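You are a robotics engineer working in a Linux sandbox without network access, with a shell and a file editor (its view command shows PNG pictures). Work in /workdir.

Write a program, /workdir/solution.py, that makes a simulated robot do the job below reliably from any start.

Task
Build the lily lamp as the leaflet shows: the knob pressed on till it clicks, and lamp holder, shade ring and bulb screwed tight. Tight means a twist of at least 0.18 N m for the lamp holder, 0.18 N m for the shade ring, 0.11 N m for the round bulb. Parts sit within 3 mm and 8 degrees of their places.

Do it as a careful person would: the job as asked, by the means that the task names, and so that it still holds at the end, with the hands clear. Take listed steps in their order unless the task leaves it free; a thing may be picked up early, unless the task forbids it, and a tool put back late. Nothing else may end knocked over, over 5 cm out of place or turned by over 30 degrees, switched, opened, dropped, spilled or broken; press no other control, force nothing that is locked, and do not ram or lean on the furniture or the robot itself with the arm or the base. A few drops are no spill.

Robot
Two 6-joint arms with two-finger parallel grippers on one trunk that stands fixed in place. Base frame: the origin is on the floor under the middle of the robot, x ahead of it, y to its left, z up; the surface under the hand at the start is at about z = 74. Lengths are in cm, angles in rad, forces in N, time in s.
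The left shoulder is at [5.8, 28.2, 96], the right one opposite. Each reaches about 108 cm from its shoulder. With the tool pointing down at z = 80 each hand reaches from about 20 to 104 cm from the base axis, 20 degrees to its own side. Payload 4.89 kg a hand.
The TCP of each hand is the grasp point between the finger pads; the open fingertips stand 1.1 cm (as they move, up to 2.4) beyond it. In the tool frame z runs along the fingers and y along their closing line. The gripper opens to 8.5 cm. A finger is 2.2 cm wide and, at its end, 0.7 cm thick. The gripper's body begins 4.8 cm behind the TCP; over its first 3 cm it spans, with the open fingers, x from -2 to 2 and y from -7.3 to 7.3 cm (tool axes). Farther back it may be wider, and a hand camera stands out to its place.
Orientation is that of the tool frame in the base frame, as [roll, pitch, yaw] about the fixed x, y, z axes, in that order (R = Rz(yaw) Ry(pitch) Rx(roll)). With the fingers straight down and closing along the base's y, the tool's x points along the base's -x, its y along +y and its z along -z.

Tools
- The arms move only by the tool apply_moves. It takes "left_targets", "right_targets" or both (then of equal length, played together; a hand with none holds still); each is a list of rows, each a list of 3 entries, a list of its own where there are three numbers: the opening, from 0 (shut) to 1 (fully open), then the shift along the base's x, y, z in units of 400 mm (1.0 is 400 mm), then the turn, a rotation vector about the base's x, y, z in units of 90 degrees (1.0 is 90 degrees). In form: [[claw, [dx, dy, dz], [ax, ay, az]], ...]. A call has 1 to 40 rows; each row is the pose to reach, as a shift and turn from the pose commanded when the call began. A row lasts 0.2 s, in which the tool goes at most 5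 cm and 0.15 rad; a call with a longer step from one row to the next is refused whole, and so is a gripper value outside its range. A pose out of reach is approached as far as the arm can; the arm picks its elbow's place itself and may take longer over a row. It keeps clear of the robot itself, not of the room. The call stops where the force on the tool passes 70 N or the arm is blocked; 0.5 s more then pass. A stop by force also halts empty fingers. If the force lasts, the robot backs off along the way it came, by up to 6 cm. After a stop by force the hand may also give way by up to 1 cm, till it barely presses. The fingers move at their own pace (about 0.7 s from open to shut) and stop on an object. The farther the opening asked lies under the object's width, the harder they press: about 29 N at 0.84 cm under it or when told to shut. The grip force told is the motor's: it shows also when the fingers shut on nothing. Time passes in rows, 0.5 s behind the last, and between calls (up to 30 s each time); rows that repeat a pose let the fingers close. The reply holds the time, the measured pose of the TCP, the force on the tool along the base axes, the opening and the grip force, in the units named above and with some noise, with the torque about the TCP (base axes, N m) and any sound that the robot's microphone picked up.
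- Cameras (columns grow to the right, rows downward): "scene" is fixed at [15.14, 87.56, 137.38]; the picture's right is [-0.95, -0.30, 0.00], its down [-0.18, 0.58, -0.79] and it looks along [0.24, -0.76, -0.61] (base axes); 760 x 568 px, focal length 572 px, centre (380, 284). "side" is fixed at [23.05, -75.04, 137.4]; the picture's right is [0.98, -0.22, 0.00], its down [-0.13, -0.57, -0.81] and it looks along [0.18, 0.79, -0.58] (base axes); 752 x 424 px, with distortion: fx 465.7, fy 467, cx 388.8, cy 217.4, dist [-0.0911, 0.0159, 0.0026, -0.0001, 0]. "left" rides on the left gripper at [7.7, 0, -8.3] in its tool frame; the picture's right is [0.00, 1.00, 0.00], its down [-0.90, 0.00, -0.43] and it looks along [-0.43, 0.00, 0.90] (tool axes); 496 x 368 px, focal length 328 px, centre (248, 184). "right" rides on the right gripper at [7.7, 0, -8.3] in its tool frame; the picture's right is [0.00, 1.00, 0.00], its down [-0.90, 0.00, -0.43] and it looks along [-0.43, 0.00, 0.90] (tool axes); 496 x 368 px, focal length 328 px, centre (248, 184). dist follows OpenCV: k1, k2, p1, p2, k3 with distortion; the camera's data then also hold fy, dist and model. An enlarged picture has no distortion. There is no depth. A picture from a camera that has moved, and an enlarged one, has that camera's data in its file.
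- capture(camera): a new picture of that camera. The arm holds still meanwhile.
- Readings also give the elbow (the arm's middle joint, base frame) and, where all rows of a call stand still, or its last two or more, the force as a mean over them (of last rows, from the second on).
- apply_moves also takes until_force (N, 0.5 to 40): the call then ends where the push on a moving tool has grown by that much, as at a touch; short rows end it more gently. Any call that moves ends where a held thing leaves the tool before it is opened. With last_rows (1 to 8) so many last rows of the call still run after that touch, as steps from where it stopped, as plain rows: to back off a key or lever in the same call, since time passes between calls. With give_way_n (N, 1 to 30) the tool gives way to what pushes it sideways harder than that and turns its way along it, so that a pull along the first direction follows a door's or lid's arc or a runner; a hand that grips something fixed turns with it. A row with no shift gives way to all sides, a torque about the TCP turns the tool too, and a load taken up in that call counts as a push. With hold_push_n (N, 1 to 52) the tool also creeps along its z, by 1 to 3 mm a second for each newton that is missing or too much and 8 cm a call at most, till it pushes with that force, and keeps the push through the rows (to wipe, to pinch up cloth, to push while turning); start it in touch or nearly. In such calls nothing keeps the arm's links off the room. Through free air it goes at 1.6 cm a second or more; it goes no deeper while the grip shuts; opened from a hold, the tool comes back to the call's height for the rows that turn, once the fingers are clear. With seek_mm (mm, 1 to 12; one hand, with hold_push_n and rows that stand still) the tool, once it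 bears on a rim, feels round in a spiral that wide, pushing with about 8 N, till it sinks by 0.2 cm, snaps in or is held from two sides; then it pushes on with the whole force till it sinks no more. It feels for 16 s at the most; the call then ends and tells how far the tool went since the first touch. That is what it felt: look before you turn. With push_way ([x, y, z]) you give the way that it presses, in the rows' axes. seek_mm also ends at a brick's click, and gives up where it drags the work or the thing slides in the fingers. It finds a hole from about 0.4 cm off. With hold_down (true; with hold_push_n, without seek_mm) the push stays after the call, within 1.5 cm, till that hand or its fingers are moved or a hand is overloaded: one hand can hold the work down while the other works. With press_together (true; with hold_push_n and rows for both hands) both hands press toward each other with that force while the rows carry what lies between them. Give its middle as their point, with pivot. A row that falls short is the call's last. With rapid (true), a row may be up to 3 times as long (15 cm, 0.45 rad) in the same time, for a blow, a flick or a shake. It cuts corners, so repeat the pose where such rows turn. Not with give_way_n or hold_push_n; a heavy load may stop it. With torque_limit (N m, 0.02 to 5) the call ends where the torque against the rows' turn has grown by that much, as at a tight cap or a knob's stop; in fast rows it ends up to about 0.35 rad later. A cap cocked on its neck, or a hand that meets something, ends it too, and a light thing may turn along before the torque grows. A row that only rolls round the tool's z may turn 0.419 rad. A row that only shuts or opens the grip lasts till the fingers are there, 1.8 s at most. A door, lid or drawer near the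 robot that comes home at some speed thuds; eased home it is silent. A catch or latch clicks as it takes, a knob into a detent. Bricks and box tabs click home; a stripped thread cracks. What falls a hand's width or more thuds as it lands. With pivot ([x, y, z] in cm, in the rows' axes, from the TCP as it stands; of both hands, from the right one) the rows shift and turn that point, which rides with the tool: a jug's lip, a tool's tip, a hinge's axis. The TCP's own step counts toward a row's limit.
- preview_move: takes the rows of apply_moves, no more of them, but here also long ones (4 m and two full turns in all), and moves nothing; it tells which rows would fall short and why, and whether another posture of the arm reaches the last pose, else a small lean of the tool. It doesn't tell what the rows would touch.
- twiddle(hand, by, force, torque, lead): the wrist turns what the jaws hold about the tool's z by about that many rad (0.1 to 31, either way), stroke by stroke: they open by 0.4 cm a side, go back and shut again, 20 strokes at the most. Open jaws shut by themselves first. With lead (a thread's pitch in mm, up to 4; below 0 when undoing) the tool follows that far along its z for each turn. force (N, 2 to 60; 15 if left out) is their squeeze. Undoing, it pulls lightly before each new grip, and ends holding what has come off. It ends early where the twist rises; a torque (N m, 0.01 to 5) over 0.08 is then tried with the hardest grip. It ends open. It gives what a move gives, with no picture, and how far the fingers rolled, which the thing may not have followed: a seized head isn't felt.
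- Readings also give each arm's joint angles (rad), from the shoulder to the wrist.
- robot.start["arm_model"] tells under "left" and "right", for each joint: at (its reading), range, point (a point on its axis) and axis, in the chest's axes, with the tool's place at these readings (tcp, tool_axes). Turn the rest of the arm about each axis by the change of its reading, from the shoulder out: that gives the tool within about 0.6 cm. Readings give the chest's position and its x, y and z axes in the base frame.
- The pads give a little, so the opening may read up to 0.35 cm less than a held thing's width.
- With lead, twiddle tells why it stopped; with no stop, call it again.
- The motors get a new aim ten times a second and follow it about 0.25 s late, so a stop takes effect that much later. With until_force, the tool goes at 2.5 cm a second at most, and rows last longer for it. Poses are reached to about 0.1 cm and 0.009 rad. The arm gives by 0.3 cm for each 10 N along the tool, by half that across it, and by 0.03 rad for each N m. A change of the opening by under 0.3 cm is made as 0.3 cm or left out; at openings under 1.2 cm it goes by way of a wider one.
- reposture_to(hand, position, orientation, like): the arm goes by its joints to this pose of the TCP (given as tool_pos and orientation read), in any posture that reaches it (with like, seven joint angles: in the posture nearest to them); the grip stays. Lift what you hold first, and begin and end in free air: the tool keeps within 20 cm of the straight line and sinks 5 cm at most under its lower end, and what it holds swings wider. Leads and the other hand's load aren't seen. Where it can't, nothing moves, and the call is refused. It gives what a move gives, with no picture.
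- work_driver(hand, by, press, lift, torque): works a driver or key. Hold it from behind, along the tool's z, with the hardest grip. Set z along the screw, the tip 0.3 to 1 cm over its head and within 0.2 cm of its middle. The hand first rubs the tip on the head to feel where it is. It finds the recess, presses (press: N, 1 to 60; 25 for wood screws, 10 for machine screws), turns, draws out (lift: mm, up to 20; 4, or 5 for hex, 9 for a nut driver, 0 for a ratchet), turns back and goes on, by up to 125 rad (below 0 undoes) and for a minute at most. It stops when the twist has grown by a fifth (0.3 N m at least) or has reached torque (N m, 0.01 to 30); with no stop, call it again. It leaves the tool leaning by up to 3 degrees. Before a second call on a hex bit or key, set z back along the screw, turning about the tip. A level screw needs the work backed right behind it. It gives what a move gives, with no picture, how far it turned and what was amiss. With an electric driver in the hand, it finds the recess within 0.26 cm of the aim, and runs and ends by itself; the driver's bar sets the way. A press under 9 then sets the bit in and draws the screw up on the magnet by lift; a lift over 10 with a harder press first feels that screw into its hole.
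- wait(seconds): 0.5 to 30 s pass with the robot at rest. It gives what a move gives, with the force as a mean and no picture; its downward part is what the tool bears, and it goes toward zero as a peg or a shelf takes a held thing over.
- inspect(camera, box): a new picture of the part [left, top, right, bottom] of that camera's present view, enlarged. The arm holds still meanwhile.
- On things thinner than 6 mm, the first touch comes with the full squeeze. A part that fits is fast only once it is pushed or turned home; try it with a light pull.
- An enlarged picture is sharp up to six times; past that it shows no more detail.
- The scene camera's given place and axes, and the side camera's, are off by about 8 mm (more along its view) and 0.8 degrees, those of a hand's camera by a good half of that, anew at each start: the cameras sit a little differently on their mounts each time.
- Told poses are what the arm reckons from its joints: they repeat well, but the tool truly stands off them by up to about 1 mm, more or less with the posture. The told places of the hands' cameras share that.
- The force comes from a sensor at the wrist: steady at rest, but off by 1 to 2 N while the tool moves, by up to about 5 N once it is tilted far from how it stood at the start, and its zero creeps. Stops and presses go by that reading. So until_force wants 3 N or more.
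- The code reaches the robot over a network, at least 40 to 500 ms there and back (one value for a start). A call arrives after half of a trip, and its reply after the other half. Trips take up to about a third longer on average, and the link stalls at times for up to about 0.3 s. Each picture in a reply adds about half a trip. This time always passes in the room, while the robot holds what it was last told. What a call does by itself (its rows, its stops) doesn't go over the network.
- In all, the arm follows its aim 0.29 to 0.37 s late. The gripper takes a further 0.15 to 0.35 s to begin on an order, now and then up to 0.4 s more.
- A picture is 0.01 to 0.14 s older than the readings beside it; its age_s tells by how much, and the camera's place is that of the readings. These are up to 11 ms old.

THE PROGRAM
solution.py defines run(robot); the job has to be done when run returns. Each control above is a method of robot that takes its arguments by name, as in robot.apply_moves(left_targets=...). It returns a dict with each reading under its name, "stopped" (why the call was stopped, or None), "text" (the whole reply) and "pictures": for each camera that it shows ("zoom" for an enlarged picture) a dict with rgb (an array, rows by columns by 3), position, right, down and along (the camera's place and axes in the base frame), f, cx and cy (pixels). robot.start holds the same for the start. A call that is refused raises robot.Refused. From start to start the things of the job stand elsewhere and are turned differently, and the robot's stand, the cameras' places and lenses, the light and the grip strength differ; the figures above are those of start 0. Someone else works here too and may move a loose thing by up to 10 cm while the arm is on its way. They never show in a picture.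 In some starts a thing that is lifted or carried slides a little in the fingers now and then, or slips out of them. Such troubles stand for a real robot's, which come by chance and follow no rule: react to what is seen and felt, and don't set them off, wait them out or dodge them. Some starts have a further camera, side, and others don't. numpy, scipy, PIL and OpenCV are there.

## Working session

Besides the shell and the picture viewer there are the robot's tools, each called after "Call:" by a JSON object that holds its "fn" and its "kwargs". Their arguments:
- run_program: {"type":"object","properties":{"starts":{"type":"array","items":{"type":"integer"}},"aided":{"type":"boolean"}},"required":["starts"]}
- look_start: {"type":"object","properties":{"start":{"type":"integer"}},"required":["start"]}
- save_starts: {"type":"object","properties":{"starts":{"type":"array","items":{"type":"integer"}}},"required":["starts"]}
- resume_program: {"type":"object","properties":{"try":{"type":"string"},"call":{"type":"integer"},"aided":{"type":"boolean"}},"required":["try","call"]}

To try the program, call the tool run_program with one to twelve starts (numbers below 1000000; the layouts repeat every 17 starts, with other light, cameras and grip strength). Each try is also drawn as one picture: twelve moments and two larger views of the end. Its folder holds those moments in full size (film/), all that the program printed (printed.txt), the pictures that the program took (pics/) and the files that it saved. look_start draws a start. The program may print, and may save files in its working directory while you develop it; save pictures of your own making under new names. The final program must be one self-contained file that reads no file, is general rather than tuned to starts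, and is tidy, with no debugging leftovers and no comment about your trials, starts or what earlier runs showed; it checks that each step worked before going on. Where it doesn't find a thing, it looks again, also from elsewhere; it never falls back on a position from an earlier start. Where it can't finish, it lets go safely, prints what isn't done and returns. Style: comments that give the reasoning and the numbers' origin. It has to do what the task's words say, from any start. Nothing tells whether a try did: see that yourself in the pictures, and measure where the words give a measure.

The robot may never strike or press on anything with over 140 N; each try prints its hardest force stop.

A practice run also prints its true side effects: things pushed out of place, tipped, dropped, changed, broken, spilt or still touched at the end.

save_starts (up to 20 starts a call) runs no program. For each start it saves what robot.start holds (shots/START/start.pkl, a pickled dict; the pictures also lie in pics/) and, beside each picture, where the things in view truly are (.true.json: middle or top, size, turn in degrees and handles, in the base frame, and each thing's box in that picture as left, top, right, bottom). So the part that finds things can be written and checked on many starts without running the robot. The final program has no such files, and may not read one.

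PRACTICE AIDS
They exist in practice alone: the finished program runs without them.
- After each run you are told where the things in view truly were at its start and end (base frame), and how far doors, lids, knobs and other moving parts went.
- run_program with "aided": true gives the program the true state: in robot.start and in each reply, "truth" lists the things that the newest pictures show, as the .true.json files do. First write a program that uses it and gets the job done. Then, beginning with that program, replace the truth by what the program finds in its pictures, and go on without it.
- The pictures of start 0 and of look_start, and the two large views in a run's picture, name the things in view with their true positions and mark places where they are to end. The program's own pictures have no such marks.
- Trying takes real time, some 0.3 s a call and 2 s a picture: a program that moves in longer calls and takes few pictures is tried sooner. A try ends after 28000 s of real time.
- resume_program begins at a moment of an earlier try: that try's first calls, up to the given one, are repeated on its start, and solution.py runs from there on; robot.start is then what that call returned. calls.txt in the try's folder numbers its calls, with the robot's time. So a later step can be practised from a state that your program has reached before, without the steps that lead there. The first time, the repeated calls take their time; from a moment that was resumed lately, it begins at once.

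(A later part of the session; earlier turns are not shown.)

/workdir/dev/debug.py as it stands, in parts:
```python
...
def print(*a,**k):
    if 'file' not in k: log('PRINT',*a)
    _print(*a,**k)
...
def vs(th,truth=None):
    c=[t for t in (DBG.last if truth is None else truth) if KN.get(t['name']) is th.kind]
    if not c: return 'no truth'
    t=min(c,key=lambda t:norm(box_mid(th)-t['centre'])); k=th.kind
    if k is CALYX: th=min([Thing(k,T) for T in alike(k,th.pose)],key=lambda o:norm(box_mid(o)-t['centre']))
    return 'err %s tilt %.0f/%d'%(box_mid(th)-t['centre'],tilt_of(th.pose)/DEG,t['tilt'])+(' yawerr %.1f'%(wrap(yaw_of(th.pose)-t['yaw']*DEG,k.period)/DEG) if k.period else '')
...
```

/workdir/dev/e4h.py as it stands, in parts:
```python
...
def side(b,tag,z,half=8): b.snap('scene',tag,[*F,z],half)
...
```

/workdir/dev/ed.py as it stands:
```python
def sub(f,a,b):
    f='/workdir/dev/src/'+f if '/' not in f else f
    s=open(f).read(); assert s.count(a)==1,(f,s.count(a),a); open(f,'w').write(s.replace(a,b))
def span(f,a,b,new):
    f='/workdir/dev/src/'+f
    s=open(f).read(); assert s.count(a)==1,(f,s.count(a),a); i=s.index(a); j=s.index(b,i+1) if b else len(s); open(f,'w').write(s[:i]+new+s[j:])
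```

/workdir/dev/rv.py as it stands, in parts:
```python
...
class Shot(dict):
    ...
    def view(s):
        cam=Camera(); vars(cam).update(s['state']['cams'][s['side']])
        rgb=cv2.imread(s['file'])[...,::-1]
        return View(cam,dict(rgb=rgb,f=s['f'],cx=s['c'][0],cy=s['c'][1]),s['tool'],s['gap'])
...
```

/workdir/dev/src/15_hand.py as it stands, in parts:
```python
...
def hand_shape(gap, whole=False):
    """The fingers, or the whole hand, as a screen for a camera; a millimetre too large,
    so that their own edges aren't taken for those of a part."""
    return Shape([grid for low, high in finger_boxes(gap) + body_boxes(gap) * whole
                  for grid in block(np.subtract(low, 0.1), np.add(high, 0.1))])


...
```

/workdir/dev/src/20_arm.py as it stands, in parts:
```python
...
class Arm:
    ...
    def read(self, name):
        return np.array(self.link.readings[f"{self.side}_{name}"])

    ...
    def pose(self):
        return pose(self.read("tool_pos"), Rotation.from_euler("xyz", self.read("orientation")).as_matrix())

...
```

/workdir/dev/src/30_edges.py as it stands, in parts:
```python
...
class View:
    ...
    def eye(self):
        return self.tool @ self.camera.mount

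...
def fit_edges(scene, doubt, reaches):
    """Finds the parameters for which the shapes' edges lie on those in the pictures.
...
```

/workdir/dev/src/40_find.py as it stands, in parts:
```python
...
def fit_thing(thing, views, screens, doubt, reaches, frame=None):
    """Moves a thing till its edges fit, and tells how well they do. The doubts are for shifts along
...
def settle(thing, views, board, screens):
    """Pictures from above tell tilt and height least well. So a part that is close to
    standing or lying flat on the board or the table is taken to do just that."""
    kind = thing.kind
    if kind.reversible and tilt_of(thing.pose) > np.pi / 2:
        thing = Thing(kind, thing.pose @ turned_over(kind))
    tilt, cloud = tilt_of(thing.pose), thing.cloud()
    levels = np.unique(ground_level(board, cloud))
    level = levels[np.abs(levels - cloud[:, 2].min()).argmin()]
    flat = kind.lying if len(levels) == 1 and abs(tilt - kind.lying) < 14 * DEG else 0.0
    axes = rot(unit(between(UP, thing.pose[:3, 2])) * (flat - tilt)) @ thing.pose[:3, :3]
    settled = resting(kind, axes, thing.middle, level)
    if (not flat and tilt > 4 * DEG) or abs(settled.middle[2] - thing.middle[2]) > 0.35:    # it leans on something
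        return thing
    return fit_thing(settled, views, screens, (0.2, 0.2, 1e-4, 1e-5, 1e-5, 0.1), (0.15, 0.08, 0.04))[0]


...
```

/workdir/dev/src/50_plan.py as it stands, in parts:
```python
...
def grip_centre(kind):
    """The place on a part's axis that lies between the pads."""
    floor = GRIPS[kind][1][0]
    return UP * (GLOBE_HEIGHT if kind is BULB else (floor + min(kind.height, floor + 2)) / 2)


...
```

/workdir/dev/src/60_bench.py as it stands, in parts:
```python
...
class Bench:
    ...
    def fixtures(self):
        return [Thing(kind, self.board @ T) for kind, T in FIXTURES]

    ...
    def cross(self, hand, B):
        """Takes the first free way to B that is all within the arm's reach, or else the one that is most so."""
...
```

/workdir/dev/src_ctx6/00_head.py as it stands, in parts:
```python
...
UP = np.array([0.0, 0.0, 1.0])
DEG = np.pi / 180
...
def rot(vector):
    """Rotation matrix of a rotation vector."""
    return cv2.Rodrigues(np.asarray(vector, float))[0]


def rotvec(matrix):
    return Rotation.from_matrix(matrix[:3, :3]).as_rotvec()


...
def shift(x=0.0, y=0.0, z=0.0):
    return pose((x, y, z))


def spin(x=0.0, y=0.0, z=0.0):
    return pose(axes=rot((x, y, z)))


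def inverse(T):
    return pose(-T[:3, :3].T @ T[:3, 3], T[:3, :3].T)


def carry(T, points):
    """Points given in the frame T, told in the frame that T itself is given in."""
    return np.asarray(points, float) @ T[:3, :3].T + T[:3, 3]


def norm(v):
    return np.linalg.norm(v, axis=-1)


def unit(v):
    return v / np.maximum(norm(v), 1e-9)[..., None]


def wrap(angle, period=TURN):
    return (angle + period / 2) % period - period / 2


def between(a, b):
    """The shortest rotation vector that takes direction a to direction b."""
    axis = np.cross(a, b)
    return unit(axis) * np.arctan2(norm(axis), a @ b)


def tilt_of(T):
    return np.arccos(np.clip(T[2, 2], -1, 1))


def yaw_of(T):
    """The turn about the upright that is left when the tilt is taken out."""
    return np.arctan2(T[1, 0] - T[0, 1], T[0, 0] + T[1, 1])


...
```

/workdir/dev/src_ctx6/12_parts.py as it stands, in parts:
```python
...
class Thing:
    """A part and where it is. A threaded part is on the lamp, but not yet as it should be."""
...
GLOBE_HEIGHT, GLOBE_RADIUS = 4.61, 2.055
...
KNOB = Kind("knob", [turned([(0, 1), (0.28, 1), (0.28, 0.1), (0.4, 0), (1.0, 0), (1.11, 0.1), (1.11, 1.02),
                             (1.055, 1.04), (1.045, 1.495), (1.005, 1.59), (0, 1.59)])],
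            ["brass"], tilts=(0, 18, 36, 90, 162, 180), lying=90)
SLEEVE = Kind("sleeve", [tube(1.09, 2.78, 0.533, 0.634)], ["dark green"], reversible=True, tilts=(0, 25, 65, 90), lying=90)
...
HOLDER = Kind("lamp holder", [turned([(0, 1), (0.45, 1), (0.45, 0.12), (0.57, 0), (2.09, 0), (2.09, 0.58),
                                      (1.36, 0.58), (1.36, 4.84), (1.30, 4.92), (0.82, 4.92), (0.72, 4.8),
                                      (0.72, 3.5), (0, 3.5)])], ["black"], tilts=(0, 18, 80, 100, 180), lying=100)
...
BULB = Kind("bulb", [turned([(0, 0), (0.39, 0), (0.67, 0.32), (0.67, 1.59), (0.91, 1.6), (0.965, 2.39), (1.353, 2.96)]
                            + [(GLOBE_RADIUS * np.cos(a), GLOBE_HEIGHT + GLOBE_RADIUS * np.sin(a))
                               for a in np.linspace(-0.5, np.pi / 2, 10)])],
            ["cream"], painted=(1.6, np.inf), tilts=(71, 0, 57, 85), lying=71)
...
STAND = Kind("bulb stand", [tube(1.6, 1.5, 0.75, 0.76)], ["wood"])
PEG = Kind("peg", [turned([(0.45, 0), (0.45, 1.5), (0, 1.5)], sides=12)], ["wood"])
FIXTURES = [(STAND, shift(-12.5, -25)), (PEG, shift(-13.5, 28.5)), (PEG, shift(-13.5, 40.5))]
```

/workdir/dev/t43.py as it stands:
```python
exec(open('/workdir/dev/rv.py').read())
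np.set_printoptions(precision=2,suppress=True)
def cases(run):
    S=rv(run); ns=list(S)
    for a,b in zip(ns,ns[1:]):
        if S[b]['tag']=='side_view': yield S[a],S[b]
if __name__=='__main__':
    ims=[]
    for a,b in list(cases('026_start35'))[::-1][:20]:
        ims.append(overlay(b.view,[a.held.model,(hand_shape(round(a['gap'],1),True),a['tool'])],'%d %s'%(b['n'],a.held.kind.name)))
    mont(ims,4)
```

```bash
cd /workdir && export OMP_NUM_THREADS=1 && cat > /tmp/e.py <<'E'
exec(open('/workdir/dev/ed.py').read())
sub('40_find.py','''    tilt, cloud = tilt_of(thing.pose), thing.cloud()
''','''    globe = carry(thing.pose, GLOBE_HEIGHT * UP)
    if kind is BULB and norm(globe - carry(board @ STAND_PLACE, GLOBE_HEIGHT * UP)) < 0.7:
        thing = Thing(kind, pose(globe - GLOBE_HEIGHT * UP))    # the stand hides the cap, which would tell the tilt
    tilt, cloud = tilt_of(thing.pose), thing.cloud()
''')
sub('12_parts.py','''FIXTURES = [(STAND, shift(-12.5, -25)), ''','''STAND_PLACE = shift(-12.5, -25)
FIXTURES = [(STAND, STAND_PLACE), ''')
open('/workdir/dev/src/55_load.py','w').write('''

# ------------------------------------------------------------- a part in the fingers

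def slips(kind):
    """Ways for a part to have moved in the fingers, in a frame with y along the closing line and z along
    the part. The pads keep it centred between them and, unless it is a ball, square to them."""
    moves = [shift(x=0.4), shift(z=0.4)] + [spin(y=swing) for swing in (0.15, 0.35, 0.7)]
    if kind is BULB:
        moves += [spin(x=0.15), spin(x=0.35)]
    if kind.period:
        moves += [spin(z=0.1), spin(z=0.2), spin(z=0.35)]
    return moves + [inverse(move) for move in moves]


def fit_load(part, own, side, screens):
    """Fits a held part to the picture of its hand's own camera and to one from the side. The first
    tells the distance and the swing poorly; the second shares the other arm's error, of about
    a millimetre. Gives the part and how well its edges fit."""
    kind, closing = part.kind, own.tool[:3, 1]
    across = unit(np.cross(closing, part.pose[:3, 2]))
    frame = pose(carry(part.pose, grip_centre(kind)), np.stack([across, closing, np.cross(across, closing)], 1))
    doubt = (0.2, 0.02, 0.2, 0.06 if kind is BULB else 0.005, 0.06, 0.1, 0.06, 0.06, 0.06)
    behind_hand = screens + [(hand_shape(own.gap, whole=True), own.tool)]

    def fitted(slip):
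        def moved(x):
            return slip @ pose(x[:3], rot(x[3:6]))

        def scene(x):
            T = frame @ moved(x) @ inverse(frame) @ part.pose
            return [(own, kind.shape, T, screens), (side, kind.shape, shift(*x[6:]) @ T, behind_hand)]

        x, worth = fit_edges(scene, doubt, (0.3, 0.15, 0.08, 0.04))
        return (worth.mean() if len(worth) > 10 else 0.0), moved(x)

    worth, slip = fitted(np.eye(4))
    for _ in range(3):
        better, other = max((fitted(slip @ move) for move in slips(kind)), key=lambda entry: entry[0])
        if better < worth + 0.02:
            break
        worth, slip = better, other
    return Thing(kind, frame @ slip @ inverse(frame) @ part.pose), worth
''')
E
python /tmp/e.py; cat > dev/t44.py <<'E'
exec(open('/workdir/dev/t43.py').read().split("if __name__")[0])
for run in sys.argv[1:]:
  for a,b in cases(run):
    t=time.time(); part=a.held; scr=[t.model for t in a.lamp+a.fixtures[:1]]
    seen,w=fit_load(part,a.view,b.view,scr)
    ws=[fit_thing(seen,[v],scr+x,[1e-4]*6,(0.04,))[1] for v,x in((a.view,[]),(b.view,[(hand_shape(a.view.gap,True),a['tool'])]))]
    d=inverse(a['tool'])[:3,:3]
    print(run[-2:],a['n'],'%-7s'%part.kind.name[:7],'w %.2f (%.2f %.2f)'%(w,*ws),d@(seen.pose[:3,3]-part.pose[:3,3]),np.round(d@rotvec(seen.pose@inverse(part.pose))/DEG),vs(seen,a['truth']),'%.0fs'%(time.time()-t),flush=True)
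E
(timeout 570 python dev/t44.py 026_start35 026_start36 026_start38 > /tmp/a.txt &  timeout 570 python dev/t44.py 026_start47 026_start48 026_start50 > /tmp/b.txt; wait); cat /tmp/a.txt /tmp/b.txt | sed 's/  */ /g'
```

```text
35 115 knob w 0.70 (0.77 0.48) [ 0.09 0.01 -0.02] [ 0. 0. -2.] err [ 0.04 -0.02 0.04] tilt 1/0 1s
35 141 sleeve w 0.74 (0.84 0.40) [ 0.01 0.01 -0.1 ] [ 0. -0. -1.] err [-0.01 0.04 0.1 ] tilt 0/0 0s
35 164 leaf w 0.76 (0.79 0.40) [-0.04 0. -0.15] [-3. -0. 5.] err [-0.07 -0. 0.03] tilt 0/0 yawerr 0.1 1s
35 187 sleeve w 0.81 (0.80 0.14) [ 0.01 0.01 -0.07] [-1. 1. -2.] err [-0. -0.09 0.07] tilt 1/0 0s
35 210 leaf w 0.67 (0.67 0.45) [-0.08 0. 0. ] [ 0. -1. -0.] err [ 0.06 -0.03 0.12] tilt 1/1 yawerr -0.0 1s
35 219 leaf w 0.64 (0.66 0.40) [-0.01 0.01 0.07] [-0. -0. -1.] err [ 0.1 -0.04 0.01] tilt 1/0 yawerr -0.0 1s
35 237 sleeve w 0.81 (0.83 0.44) [ 0.03 0.01 -0.05] [-2. 0. -2.] err [ 0.03 -0. 0.04] tilt 0/180 0s
35 246 sleeve w 0.77 (0.75 0.46) [ 0.1 0. -0.09] [1. 0. 2.] err [-0.03 -0.03 0.08] tilt 1/178 0s
35 264 calyx w 0.67 (0.70 0.64) [-0.01 -0. -0.03] [ 0. -1. 1.] err [ 0.03 -0.05 0.06] tilt 1/0 yawerr -0.8 2s
35 287 lamp ho w 0.68 (0.72 0.53) [-0. 0. -0.04] [ 0. -0. -0.] err [-0.04 -0. 0.08] tilt 0/0 1s
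35 372 large w w 0.52 (0.53 0.51) [ 0.01 0.01 -0.04] [-0. -0. -0.] err [-0.02 -0.05 0.09] tilt 1/0 yawerr 0.3 3s
35 400 medium w 0.55 (0.58 0.43) [ 0.01 -0.02 -0.09] [0. 0. 0.] err [-0.03 -0. 0.05] tilt 0/0 yawerr -0.0 3s
35 456 medium w 0.51 (0.54 0.45) [-0.04 0.01 -0.01] [ 0. -0. -1.] err [-0.03 0.03 0.09] tilt 1/0 yawerr 0.6 3s
35 484 small w w 0.49 (0.53 0.32) [ 0.01 -0.01 -0.07] [ 0. -0. 0.] err [ 0. -0.01 0.05] tilt 1/0 yawerr -0.3 4s
35 512 shade r w 0.66 (0.67 0.38) [ 0.1 0.01 -0.4 ] [-0. -1. 1.] err [ 0.06 -0.05 0.09] tilt 1/0 1s
35 568 bulb w 0.65 (0.64 0.62) [ 0.05 -0.01 -0. ] [-1. 1. -1.] err [-0.02 -0.05 0.06] tilt 0/0 1s
35 590 bulb w 0.63 (0.67 0.27) [-1.91 0. -0.39] [ 1. -25. -5.] err [-0.06 0.04 -0. ] tilt 25/25 2s
35 597 bulb w 0.66 (0.72 0.51) [-1.25 0.01 -0.35] [ 2. -16. -7.] err [-0.02 -0.01 0.03] tilt 16/16 2s
35 606 bulb w 0.60 (0.73 0.43) [-1.23 0.06 -0.28] [ 1. -15. -5.] err [-0.05 -0.05 -0.01] tilt 15/16 2s
35 647 bulb w 0.66 (0.67 0.25) [ 0.01 0.6 -0.19] [-7. 1. 4.] err [-0.03 0.03 0.09] tilt 8/9 1s
35 670 bulb w 0.70 (0.65 0.49) [0.09 0.03 0.01] [-0. 0. -1.] err [0.01 0.02 0.1 ] tilt 0/0 1s
36 215 knob w 0.76 (0.83 0.47) [ 0.04 -0. -0.03] [ 0. -0. 0.] err [0.05 0.05 0.01] tilt 0/0 0s
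36 242 sleeve w 0.78 (0.78 0.33) [ 0.01 -0. -0.07] [ 1. -0. -1.] err [0.02 0.03 0.1 ] tilt 0/0 1s
36 265 leaf w 0.73 (0.73 0.57) [ 0.01 0. -0.06] [ 0. -1. -0.] err [-0.01 0.03 0.1 ] tilt 1/0 yawerr 0.2 1s
36 288 sleeve w 0.77 (0.79 0.56) [ 0.01 -0. -0.1 ] [ 1. -1. -2.] err [0.05 0.01 0.03] tilt 1/2 0s
36 312 leaf w 0.62 (0.68 0.41) [-0.03 -0.01 0.05] [-1. 0. -1.] err [ 0.15 -0.01 0.02] tilt 1/0 yawerr -0.1 1s
36 335 sleeve w 0.79 (0.79 0.47) [-0.07 -0. 0.05] [0. 0. 0.] err [ 0.06 -0.02 0.06] tilt 0/180 0s
36 358 calyx w 0.67 (0.67 0.52) [ 0.03 -0.01 -0.02] [ 0. -1. 0.] err [ 0.01 0.01 -0.01] tilt 1/0 yawerr -0.6 1s
36 381 lamp ho w 0.65 (0.70 0.53) [ 0.02 0.01 -0.01] [-0. 0. 1.] err [ 0.03 -0.06 0.11] tilt 0/0 1s
36 470 large w w 0.52 (0.48 0.50) [-0.03 0.01 0.04] [-1. -0. 4.] err [ 0.05 -0.05 0.09] tilt 1/0 yawerr -0.2 2s
36 498 medium w 0.54 (0.61 0.29) [ 0.05 -0.01 0. ] [0. 1. 0.] err [ 0.08 -0.01 -0. ] tilt 0/0 yawerr -0.2 4s
36 521 small w w 0.50 (0.59 0.25) [-0.03 -0.01 -0.03] [ 0. -0. -0.] err [0.07 0.03 0.03] tilt 0/0 yawerr -0.1 5s
36 545 shade r w 0.70 (0.68 0.63) [-0.03 0.01 -0. ] [-0. 0. 0.] err [ 0.08 -0.05 -0.03] tilt 0/0 1s
36 569 shade r w 0.67 (0.64 0.22) [ 0.13 -0.01 -0.35] [-0. -0. 1.] err [ 0.02 -0.09 0.19] tilt 0/0 1s
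36 627 bulb w 0.70 (0.74 0.00) [-0.04 -0.42 -0.18] [-1. -1. 6.] err [ 0.04 -0.02 -0.09] tilt 70/70 1s
36 647 bulb w 0.64 (0.71 0.58) [-0.01 0.74 -0.04] [-5. 0. -9.] err [ 0.02 -0.01 0.06] tilt 10/9 2s
36 654 bulb w 0.64 (0.75 0.27) [0.13 0.53 0.09] [-5. 2. -4.] err [0.08 0.06 0.05] tilt 7/4 1s
36 663 bulb w 0.64 (0.76 0.45) [-0.02 0.48 -0.03] [-5. -0. -4.] err [ 0.07 0.03 -0.01] tilt 6/5 1s
36 704 bulb w 0.67 (0.74 0.45) [0. 0.11 0.05] [-1. 0. -1.] err [ 0.06 -0.01 0.01] tilt 2/0 1s
36 727 bulb w 0.69 (0.54 0.60) [0.02 0.01 0. ] [-0. 0. 1.] err [ 0.07 -0.03 0.1 ] tilt 0/0 1s
38 123 knob w 0.71 (0.75 0.43) [ 0.13 -0.03 -0.13] [-0. 1. 1.] err [-0.12 -0.01 0.17] tilt 0/0 1s
38 149 sleeve w 0.70 (0.83 0.36) [ 0.05 -0.03 -0.1 ] [ 1. -0. -3.] err [-0.01 -0.08 0.1 ] tilt 0/1 1s
38 172 leaf w 0.71 (0.74 0.45) [ 0.12 -0.02 -0.1 ] [-1. 0. -0.] err [ 0.03 -0.06 0.23] tilt 0/1 yawerr -0.2 1s
38 195 sleeve w 0.69 (0.80 0.36) [ 0.07 -0.04 -0.13] [-0. -0. 0.] err [ 0.02 -0.15 0.17] tilt 0/0 1s
38 218 leaf w 0.54 (0.59 0.41) [-0.05 -0.04 -0.12] [-0. 0. -8.] err [-0.13 -0.09 0.1 ] tilt 1/1 yawerr 0.5 1s
38 241 sleeve w 0.67 (0.74 0.23) [ 0.04 -0.02 0.01] [-6. 0. -8.] err [-0.07 -0.1 0.01] tilt 1/180 1s
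38 250 sleeve w 0.65 (0.78 0.22) [-0.02 0. 0.02] [-0. 0. -0.] err [-0.31 -0.14 0.14] tilt 1/175 1s
38 269 calyx w 0.64 (0.66 0.21) [-0.02 -0.03 -0.03] [ 0. -1. 1.] err [ 0.05 -0.1 0. ] tilt 1/0 yawerr 0.0 2s
38 292 lamp ho w 0.62 (0.68 0.39) [ 0.03 -0.01 -0.07] [-0. 0. -0.] err [ 0.02 -0.04 0.04] tilt 0/0 1s
38 378 large w w 0.48 (0.46 0.35) [ 0.03 -0.02 -0.04] [-0. 0. -0.] err [-0.11 -0.04 0.06] tilt 0/0 yawerr -0.0 4s
38 406 medium w 0.54 (0.56 0.33) [-0. -0.02 -0.1 ] [ 0. 1. -0.] err [-0.03 0.09 0.07] tilt 0/0 yawerr 0.0 4s
38 429 small w w 0.47 (0.53 0.18) [ 0.01 -0.01 -0.11] [-0. 0. -0.] err [-0.07 -0.01 0.05] tilt 0/0 yawerr -0.0 5s
38 453 shade r w 0.57 (0.59 0.43) [ 0.12 -0.01 -0.18] [ 0. -1. -1.] err [-0.02 0.05 0.13] tilt 1/0 1s
38 511 bulb w 0.62 (0.65 0.13) [ 0.06 -0.02 0.02] [1. 2. 3.] err [-0.08 0.04 0.07] tilt 2/0 1s
38 518 bulb w 0.61 (0.63 0.10) [-0.06 -0.01 0.09] [1. 0. 2.] err [-0.03 -0. 0.01] tilt 0/1 1s
38 527 bulb w 0.62 (0.65 0.23) [-0.11 -0.01 0.09] [-1. -1. -2.] err [-0.05 0.05 0.07] tilt 1/2 1s
38 568 bulb w 0.58 (0.61 0.16) [0.08 0.02 0.06] [-0. 1. -0.] err [-0.13 -0.01 0.05] tilt 1/1 1s
38 594 bulb w 0.64 (0.66 0.33) [ 0.03 -0.03 -0.07] [ 0. 0. -1.] err [-0.06 0.06 0.08] tilt 0/0 1s
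47 122 knob w 0.83 (0.83 0.00) [ 0.11 0.02 -0.16] [0. 1. 1.] err [-0.11 -0.09 0.09] tilt 1/0 1s
47 153 sleeve w 0.77 (0.86 0.60) [ 0.03 0. -0.06] [ 1. -0. -2.] err [ 0.06 -0.01 0.07] tilt 0/0 0s
47 176 leaf w 0.72 (0.75 0.45) [-0.01 -0.01 -0.02] [ 1. -0. -0.] err [-0.02 0.01 0.02] tilt 0/1 yawerr -0.1 1s
47 199 sleeve w 0.77 (0.85 0.67) [-0.01 -0. -0.08] [ 1. -0. -2.] err [-0.02 0.04 0.09] tilt 0/0 1s
47 222 leaf w 0.65 (0.73 0.45) [-0.02 -0.01 -0.09] [-2. 0. 3.] err [ 0.04 -0.03 0.08] tilt 0/1 yawerr 0.9 1s
47 245 sleeve w 0.76 (0.76 0.34) [ 0.03 -0. -0.06] [ 1. -1. -2.] err [0.03 0.06 0.11] tilt 0/0 0s
47 268 calyx w 0.70 (0.74 0.40) [ 0. -0.01 -0.01] [-0. -1. -0.] err [ 0.02 -0. 0.05] tilt 0/0 yawerr -0.4 2s
47 296 lamp ho w 0.71 (0.73 0.30) [ 0.02 0. -0.1 ] [ 0. -0. -0.] err [-0.02 0.01 0.11] tilt 1/0 1s
47 382 large w w 0.54 (0.56 0.34) [-0. -0.01 0.01] [-0. 0. 0.] err [0.02 0.04 0.06] tilt 0/0 yawerr 0.1 4s
47 410 medium w 0.55 (0.58 0.45) [-0.09 0.02 -0.06] [-0. 0. -0.] err [-0.07 -0.04 0.08] tilt 1/0 yawerr -0.2 3s
47 433 small w w 0.54 (0.62 0.37) [ 0.03 0.02 -0.07] [ 0. -0. 0.] err [-0.08 -0.09 -0. ] tilt 0/0 yawerr -0.0 5s
47 456 shade r w 0.67 (0.68 0.00) [ 0.07 0.02 -0.23] [-1. -1. 2.] err [-0.15 -0. 0.26] tilt 1/0 2s
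47 476 shade r w 0.64 (0.66 0.45) [ 0.09 0.01 -0.15] [ 0. -1. 2.] err [ 0.01 -0.01 0.15] tilt 1/0 1s
47 532 bulb w 0.58 (0.57 0.26) [-0.09 -0.02 0.11] [ 1. -0. 0.] err [-0.04 0.08 -0.13] tilt 71/72 1s
47 554 bulb w 0.70 (0.72 0.26) [ 0.01 0.1 -0.04] [-2. -0. -0.] err [-0.06 -0.07 0.1 ] tilt 1/1 1s
47 582 bulb w 0.72 (0.66 0.60) [0.02 0.01 0.02] [-0. 0. -1.] err [0.03 0.01 0.04] tilt 0/0 1s
48 123 knob w 0.73 (0.76 0.44) [ 0. -0.01 -0.08] [ 0. 1. -1.] err [-0. -0.01 0.07] tilt 0/0 0s
48 154 sleeve w 0.80 (0.85 0.67) [ 0.07 -0.01 -0.09] [ 0. -0. -0.] err [ 0.02 -0. 0.06] tilt 0/0 0s
48 182 leaf w 0.81 (0.81 0.58) [-0.08 0. 0.03] [0. 0. 1.] err [ 0.05 0.17 -0.01] tilt 0/0 yawerr -0.6 1s
48 205 sleeve w 0.77 (0.74 0.71) [ 0.03 -0.02 -0.09] [ 1. 0. -2.] err [-0.04 -0.03 0.11] tilt 0/0 1s
48 228 leaf w 0.64 (0.74 0.50) [ 0.02 -0. -0.08] [-1. 0. 1.] err [ 0.02 -0.03 0.08] tilt 0/0 yawerr -0.1 1s
48 251 sleeve w 0.82 (0.92 0.59) [-0.06 -0.02 0.04] [-1. -0. -1.] err [ 0.08 -0.04 0.06] tilt 0/179 0s
48 274 calyx w 0.69 (0.69 0.67) [-0.08 -0.01 -0.02] [ 0. -1. -0.] err [0.01 0.06 0.06] tilt 1/0 yawerr -0.4 1s
48 302 lamp ho w 0.66 (0.68 0.52) [ 0.04 -0.01 -0.08] [ 0. -0. 0.] err [ 0.01 -0.03 0.12] tilt 0/0 1s
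48 391 large w w 0.51 (0.49 0.46) [ 0.03 0.01 -0.08] [-1. 0. -0.] err [-0.07 0.05 0.18] tilt 1/0 yawerr 0.5 2s
48 419 medium w 0.55 (0.59 0.47) [ 0.06 -0.01 -0.03] [ 0. 0. -0.] err [-0.02 -0.02 0.08] tilt 0/0 yawerr 0.1 3s
48 442 small w w 0.50 (0.58 0.35) [ 0.06 -0.01 -0.02] [-0. 0. -0.] err [ 0. -0.01 0.05] tilt 0/1 yawerr 0.1 4s
48 466 shade r w 0.66 (0.65 0.76) [-0.11 -0.02 0.11] [2. 0. 3.] err [-0.17 0.01 -0.04] tilt 1/2 1s
48 488 shade r w 0.63 (0.64 0.30) [ 0.13 -0.01 -0.13] [ 0. -1. -3.] err [0.01 0.02 0.12] tilt 1/0 1s
48 542 bulb w 0.62 (0.68 0.18) [ 0.03 -0.05 -0. ] [-0. 1. -1.] err [-0.06 0.04 0.03] tilt 1/1 1s
48 549 bulb w 0.63 (0.73 0.23) [-0. 0.01 0.03] [-0. 1. -0.] err [ 0.02 -0.01 0.06] tilt 1/1 1s
48 558 bulb w 0.66 (0.71 0.28) [-0.06 -0.01 0.07] [ 0. -0. -0.] err [-0. -0. 0.01] tilt 0/2 1s
48 599 bulb w 0.62 (0.67 0.45) [ 0.07 -0.03 -0.01] [ 0. 1. -0.] err [0.01 0.05 0.03] tilt 1/1 1s
48 606 bulb w 0.62 (0.71 0.25) [0.01 0. 0.02] [-1. 1. -2.] err [-0.01 -0.02 -0. ] tilt 0/1 1s
48 615 bulb w 0.69 (0.74 0.35) [-0.08 -0.02 0.08] [ 0. -0. -0.] err [-0.06 0.03 0.05] tilt 1/2 1s
48 656 bulb w 0.62 (0.68 0.55) [-0.05 -0.04 0.04] [-0. -0. 1.] err [-0.07 0.02 0. ] tilt 0/0 1s
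48 682 bulb w 0.69 (0.75 0.39) [ 0.04 0.05 -0.01] [-1. 0. 3.] err [-0.06 -0.04 0.06] tilt 1/1 1s
50 123 knob w 0.76 (0.78 0.56) [-0. 0.02 -0.05] [ 0. -0. -1.] err [ 0.03 0.01 -0.04] tilt 0/1 1s
50 149 sleeve w 0.79 (0.86 0.60) [ 0.03 0.01 -0.07] [ 1. -0. -1.] err [-0.05 -0.01 0.11] tilt 0/0 1s
50 172 leaf w 0.79 (0.80 0.60) [ 0.03 0.02 -0.11] [ 4. -1. -6.] err [ 0.04 -0.02 0.08] tilt 1/1 yawerr 0.0 1s
50 200 sleeve w 0.78 (0.80 0.70) [ 0.06 0.02 -0.09] [-0. -0. 1.] err [-0.03 0.07 0.06] tilt 0/0 1s
50 228 leaf w 0.66 (0.69 0.55) [-0.03 0.01 -0.06] [0. 1. 0.] err [ 0.04 0.05 -0.01] tilt 0/1 yawerr 0.0 1s
50 251 sleeve w 0.70 (0.68 0.48) [-0.02 0.01 -0.02] [-0. -0. 3.] err [-0.03 -0.01 0.03] tilt 0/0 1s
50 274 calyx w 0.72 (0.75 0.69) [-0.03 0.02 -0.02] [-0. -1. 0.] err [ 0.05 -0.06 0.01] tilt 1/1 yawerr 0.1 2s
50 303 lamp ho w 0.71 (0.72 0.59) [ 0.04 0.01 -0.06] [ 0. -0. 1.] err [0.04 0.01 0.11] tilt 0/0 1s
50 388 large w w 0.55 (0.56 0.35) [0. 0.02 0.02] [-0. 0. -0.] err [ 0.03 -0.01 0.04] tilt 0/0 yawerr 0.4 3s
50 416 medium w 0.56 (0.59 0.43) [ 0.01 0.02 -0. ] [0. 0. 0.] err [0. 0.07 0.06] tilt 0/0 yawerr 0.1 4s
50 439 small w w 0.52 (0.58 0.41) [ 0. 0.02 -0.02] [-0. 0. -0.] err [-0.04 0.08 0. ] tilt 0/0 yawerr 0.4 6s
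50 448 small w w 0.60 (0.67 0.51) [0. 0.01 0.01] [-0. 0. -0.] err [0.03 0.07 0.05] tilt 0/0 yawerr 0.4 5s
50 471 shade r w 0.70 (0.69 0.38) [ 0.16 0.01 -0.15] [-0. 0. 0.] err [ 0.06 -0.06 0.22] tilt 0/0 1s
50 529 bulb w 0.67 (0.66 0.55) [ 0.06 0.06 -0.03] [-1. 1. -0.] err [-0. 0.03 0. ] tilt 1/0 1s
50 536 bulb w 0.67 (0.65 0.42) [-0.03 -0. -0. ] [-0. -1. -1.] err [ 0.02 0.04 -0.01] tilt 1/1 1s
50 583 bulb w 0.70 (0.72 0.41) [ 0.01 -0.02 0.03] [ 0. 0. -1.] err [-0.03 0.02 0.08] tilt 1/1 1s
```

```bash
cd /workdir && export OMP_NUM_THREADS=1 && cat > /tmp/e.py <<'E'
exec(open('/workdir/dev/ed.py').read())
span('55_load.py','def fit_load','','''def fit_load(part, own, side, screens):
    """Fits a held part to the picture of its hand's own camera and to one from the side.
    Gives the part and how well its edges fit."""
    kind, closing = part.kind, own.tool[:3, 1]
    across = unit(np.cross(closing, part.pose[:3, 2]))
    frame = pose(carry(part.pose, grip_centre(kind)), np.stack([across, closing, np.cross(across, closing)], 1))
    ray, behind_hand = unit(frame[:3, 3] - own.eye[:3, 3]), screens + [(hand_shape(own.gap, whole=True), own.tool)]
    # The last four are the pictures' own errors: the first tells the distance only by the part's
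    # size, to about 2 mm, and the second is off by as much as the other arm is.
    doubt = (0.2, 0.02, 0.2, 0.06 if kind is BULB else 0.005, 0.06, 0.1, 0.25, 0.06, 0.06, 0.06)

    def fitted(slip):
        def moved(x):
            return slip @ pose(x[:3], rot(x[3:6]))

        def scene(x):
            T = frame @ moved(x) @ inverse(frame) @ part.pose
            return [(own, kind.shape, pose(x[6] * ray) @ T, screens), (side, kind.shape, pose(x[7:]) @ T, behind_hand)]

        x, worth = fit_edges(scene, doubt, (0.3, 0.15, 0.08, 0.04))
        return (worth.mean() if len(worth) > 10 else 0.0), moved(x)

    worth, slip = fitted(np.eye(4))
    for _ in range(3):
        better, other = max((fitted(slip @ move) for move in slips(kind)), key=lambda entry: entry[0])
        if better < worth + 0.02:
            break
        worth, slip = better, other
    # Unless the part has plainly slid, the distance at which it was taken is better than both.
    slide = frame[:3, :3] @ slip[:3, 3]
    doubtful = ray * (ray @ slide) * (norm(slide) < 0.2)
    return Thing(kind, pose(-doubtful) @ frame @ slip @ inverse(frame) @ part.pose), worth
''')
E
python /tmp/e.py; cat > dev/t45.py <<'E'
exec(open('/workdir/dev/t43.py').read().split("if __name__")[0])
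rng=np.random.default_rng(1); E={}; n=0
for run in sys.argv[1:]:
  for a,b in cases(run):
    part=a.held; k=part.kind; scr=[t.model for t in a.lamp+a.fixtures[:1]]
    ref,w=fit_load(part,a.view,b.view,scr)
    e=np.array(vs(ref,a['truth']).split('[')[1].split(']')[0].split(),float); E.setdefault(k.name,[]).append(e)
    cl=a['tool'][:3,1]; ac=unit(np.cross(cl,ref.pose[:3,2])); fr=pose(carry(ref.pose,grip_centre(k)),np.stack([ac,cl,np.cross(ac,cl)],1))
    for i in range(2):
        big=k in(KNOB,SLEEVE,BULB,HOLDER)
        d=rng.uniform(-1,1,6)*[0.55,0,0.55,0.35*(k is BULB),0.7 if big and i else 0.25,0.3*bool(k.period)]
        g=Thing(k,fr@pose(d[:3],rot(d[3:]))@inverse(fr)@ref.pose)
        s,w2=fit_load(g,a.view,b.view,scr); n+=1
        dp=s.pose[:3,3]-ref.pose[:3,3]; dt=norm(between(s.pose[:3,2],ref.pose[:3,2]))/DEG; dy=wrap(yaw_of(inverse(ref.pose)@s.pose),k.period)/DEG if k.period else 0
        if norm(dp[:2])>0.15 or abs(dp[2])>0.2 or dt>3 or abs(dy)>2: print(run[-2:],a['n'],k.name,'w %.2f %.2f'%(w,w2),d,'->',dp,'%.0f %.0f'%(dt,dy),flush=True)
print(n)
for k,e in E.items(): e=np.array(e); print(k,e.mean(0),np.abs(e).max(0))
E
(timeout 575 python dev/t45.py 026_start35 026_start38 > /tmp/a.txt &  timeout 575 python dev/t45.py 026_start47 026_start48  > /tmp/b.txt; wait); cat /tmp/a.txt /tmp/b.txt | sed 's/  */ /g'
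```

```text
35 187 sleeve w 0.82 0.82 [-0.51 0. -0.04 -0. 0.07 0. ] -> [-0.17 0.1 0.09] 0 0
35 187 sleeve w 0.82 0.82 [ 0.1 -0. 0.37 0. 0.02 0. ] -> [-0.18 0.11 0.08] 0 0
35 287 lamp holder w 0.68 0.69 [ 0.22 -0. -0.14 -0. 0.23 -0. ] -> [-0.11 0.11 -0.19] 0 0
38 241 sleeve w 0.69 0.64 [-0.48 -0. -0.32 -0. 0.68 -0. ] -> [-0.09 -0.11 0.02] 3 0
38 250 sleeve w 0.64 0.66 [-0.15 -0. 0.15 -0. -0.22 -0. ] -> [ 0.16 0.03 -0.01] 0 0
38 250 sleeve w 0.64 0.66 [-0.25 0. 0.34 -0. -0.3 0. ] -> [-0.46 -0.13 0.04] 0 0
38 511 bulb w 0.63 0.63 [-0.11 -0. 0.52 -0.23 0.06 -0. ] -> [ 0.13 0.14 -0.11] 0 0
38 518 bulb w 0.60 0.60 [ 0.2 -0. -0.09 0.15 -0.1 0. ] -> [ 0.14 0.15 -0.11] 0 0
78
knob [-0.05 -0.06 0. ] [0.1 0.09 0.02]
sleeve [-0.03 -0.07 0.04] [0.35 0.15 0.13]
leaf [-0.02 -0.05 0.06] [0.08 0.13 0.13]
calyx [ 0.01 -0.12 0.1 ] [0.03 0.2 0.15]
lamp holder [-0.04 0. 0.02] [0.05 0.01 0.05]
large whorl [-0.04 -0.06 0.04] [0.08 0.06 0.06]
medium whorl [-0.02 0.07 0.03] [0.03 0.13 0.1 ]
small whorl [-0.06 0.03 -0.01] [0.12 0.04 0.03]
shade ring [-0.01 0.02 0.06] [0.03 0.05 0.11]
bulb [-0.06 -0. 0.06] [0.14 0.07 0.13]
47 176 leaf w 0.72 0.64 [ 0.51 0. 0.05 -0. -0.17 0.28] -> [0.05 0.03 0.06] 4 -1
47 456 shade ring w 0.68 0.69 [0.52 0. 0.32 0. 0.05 0. ] -> [-0.1 -0.04 0.26] 1 0
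48 182 leaf w 0.81 0.80 [-0.51 -0. 0.19 0. -0.17 0.27] -> [-0.03 -0.17 0.08] 1 0
48 182 leaf w 0.81 0.79 [-0.38 0. -0.39 0. -0.11 -0.22] -> [-0.05 -0.4 0.2 ] 0 -0
48 391 large whorl w 0.51 0.21 [ 0.19 0. -0.37 -0. -0.22 0.28] -> [ 0.3 -0.14 -0.36] 11 15
48 558 bulb w 0.65 0.67 [ 0.21 0. -0.16 0.31 0.44 0. ] -> [-0.05 0.2 -0.07] 0 0
48 615 bulb w 0.69 0.69 [-0.11 -0. 0.52 -0.23 0.06 -0. ] -> [-0.03 0.17 -0.05] 0 0
74
knob [ 0.01 -0.06 -0. ] [0.01 0.08 0.03]
sleeve [0.02 0. 0.02] [0.07 0.05 0.06]
leaf [0.03 0.02 0.02] [0.05 0.1 0.02]
calyx [0.01 0.03 0.06] [0.02 0.05 0.07]
lamp holder [-0.07 -0.02 0.04] [0.08 0.04 0.05]
large whorl [-0.01 0.04 0.09] [0.03 0.04 0.11]
medium whorl [-0.04 -0.01 0.07] [0.07 0.04 0.09]
small whorl [-0.06 -0.03 -0.02] [0.11 0.07 0.06]
shade ring [-0.09 -0.01 0.07] [0.14 0.04 0.25]
bulb [-0.02 -0.02 0.04] [0.07 0.09 0.09]
```

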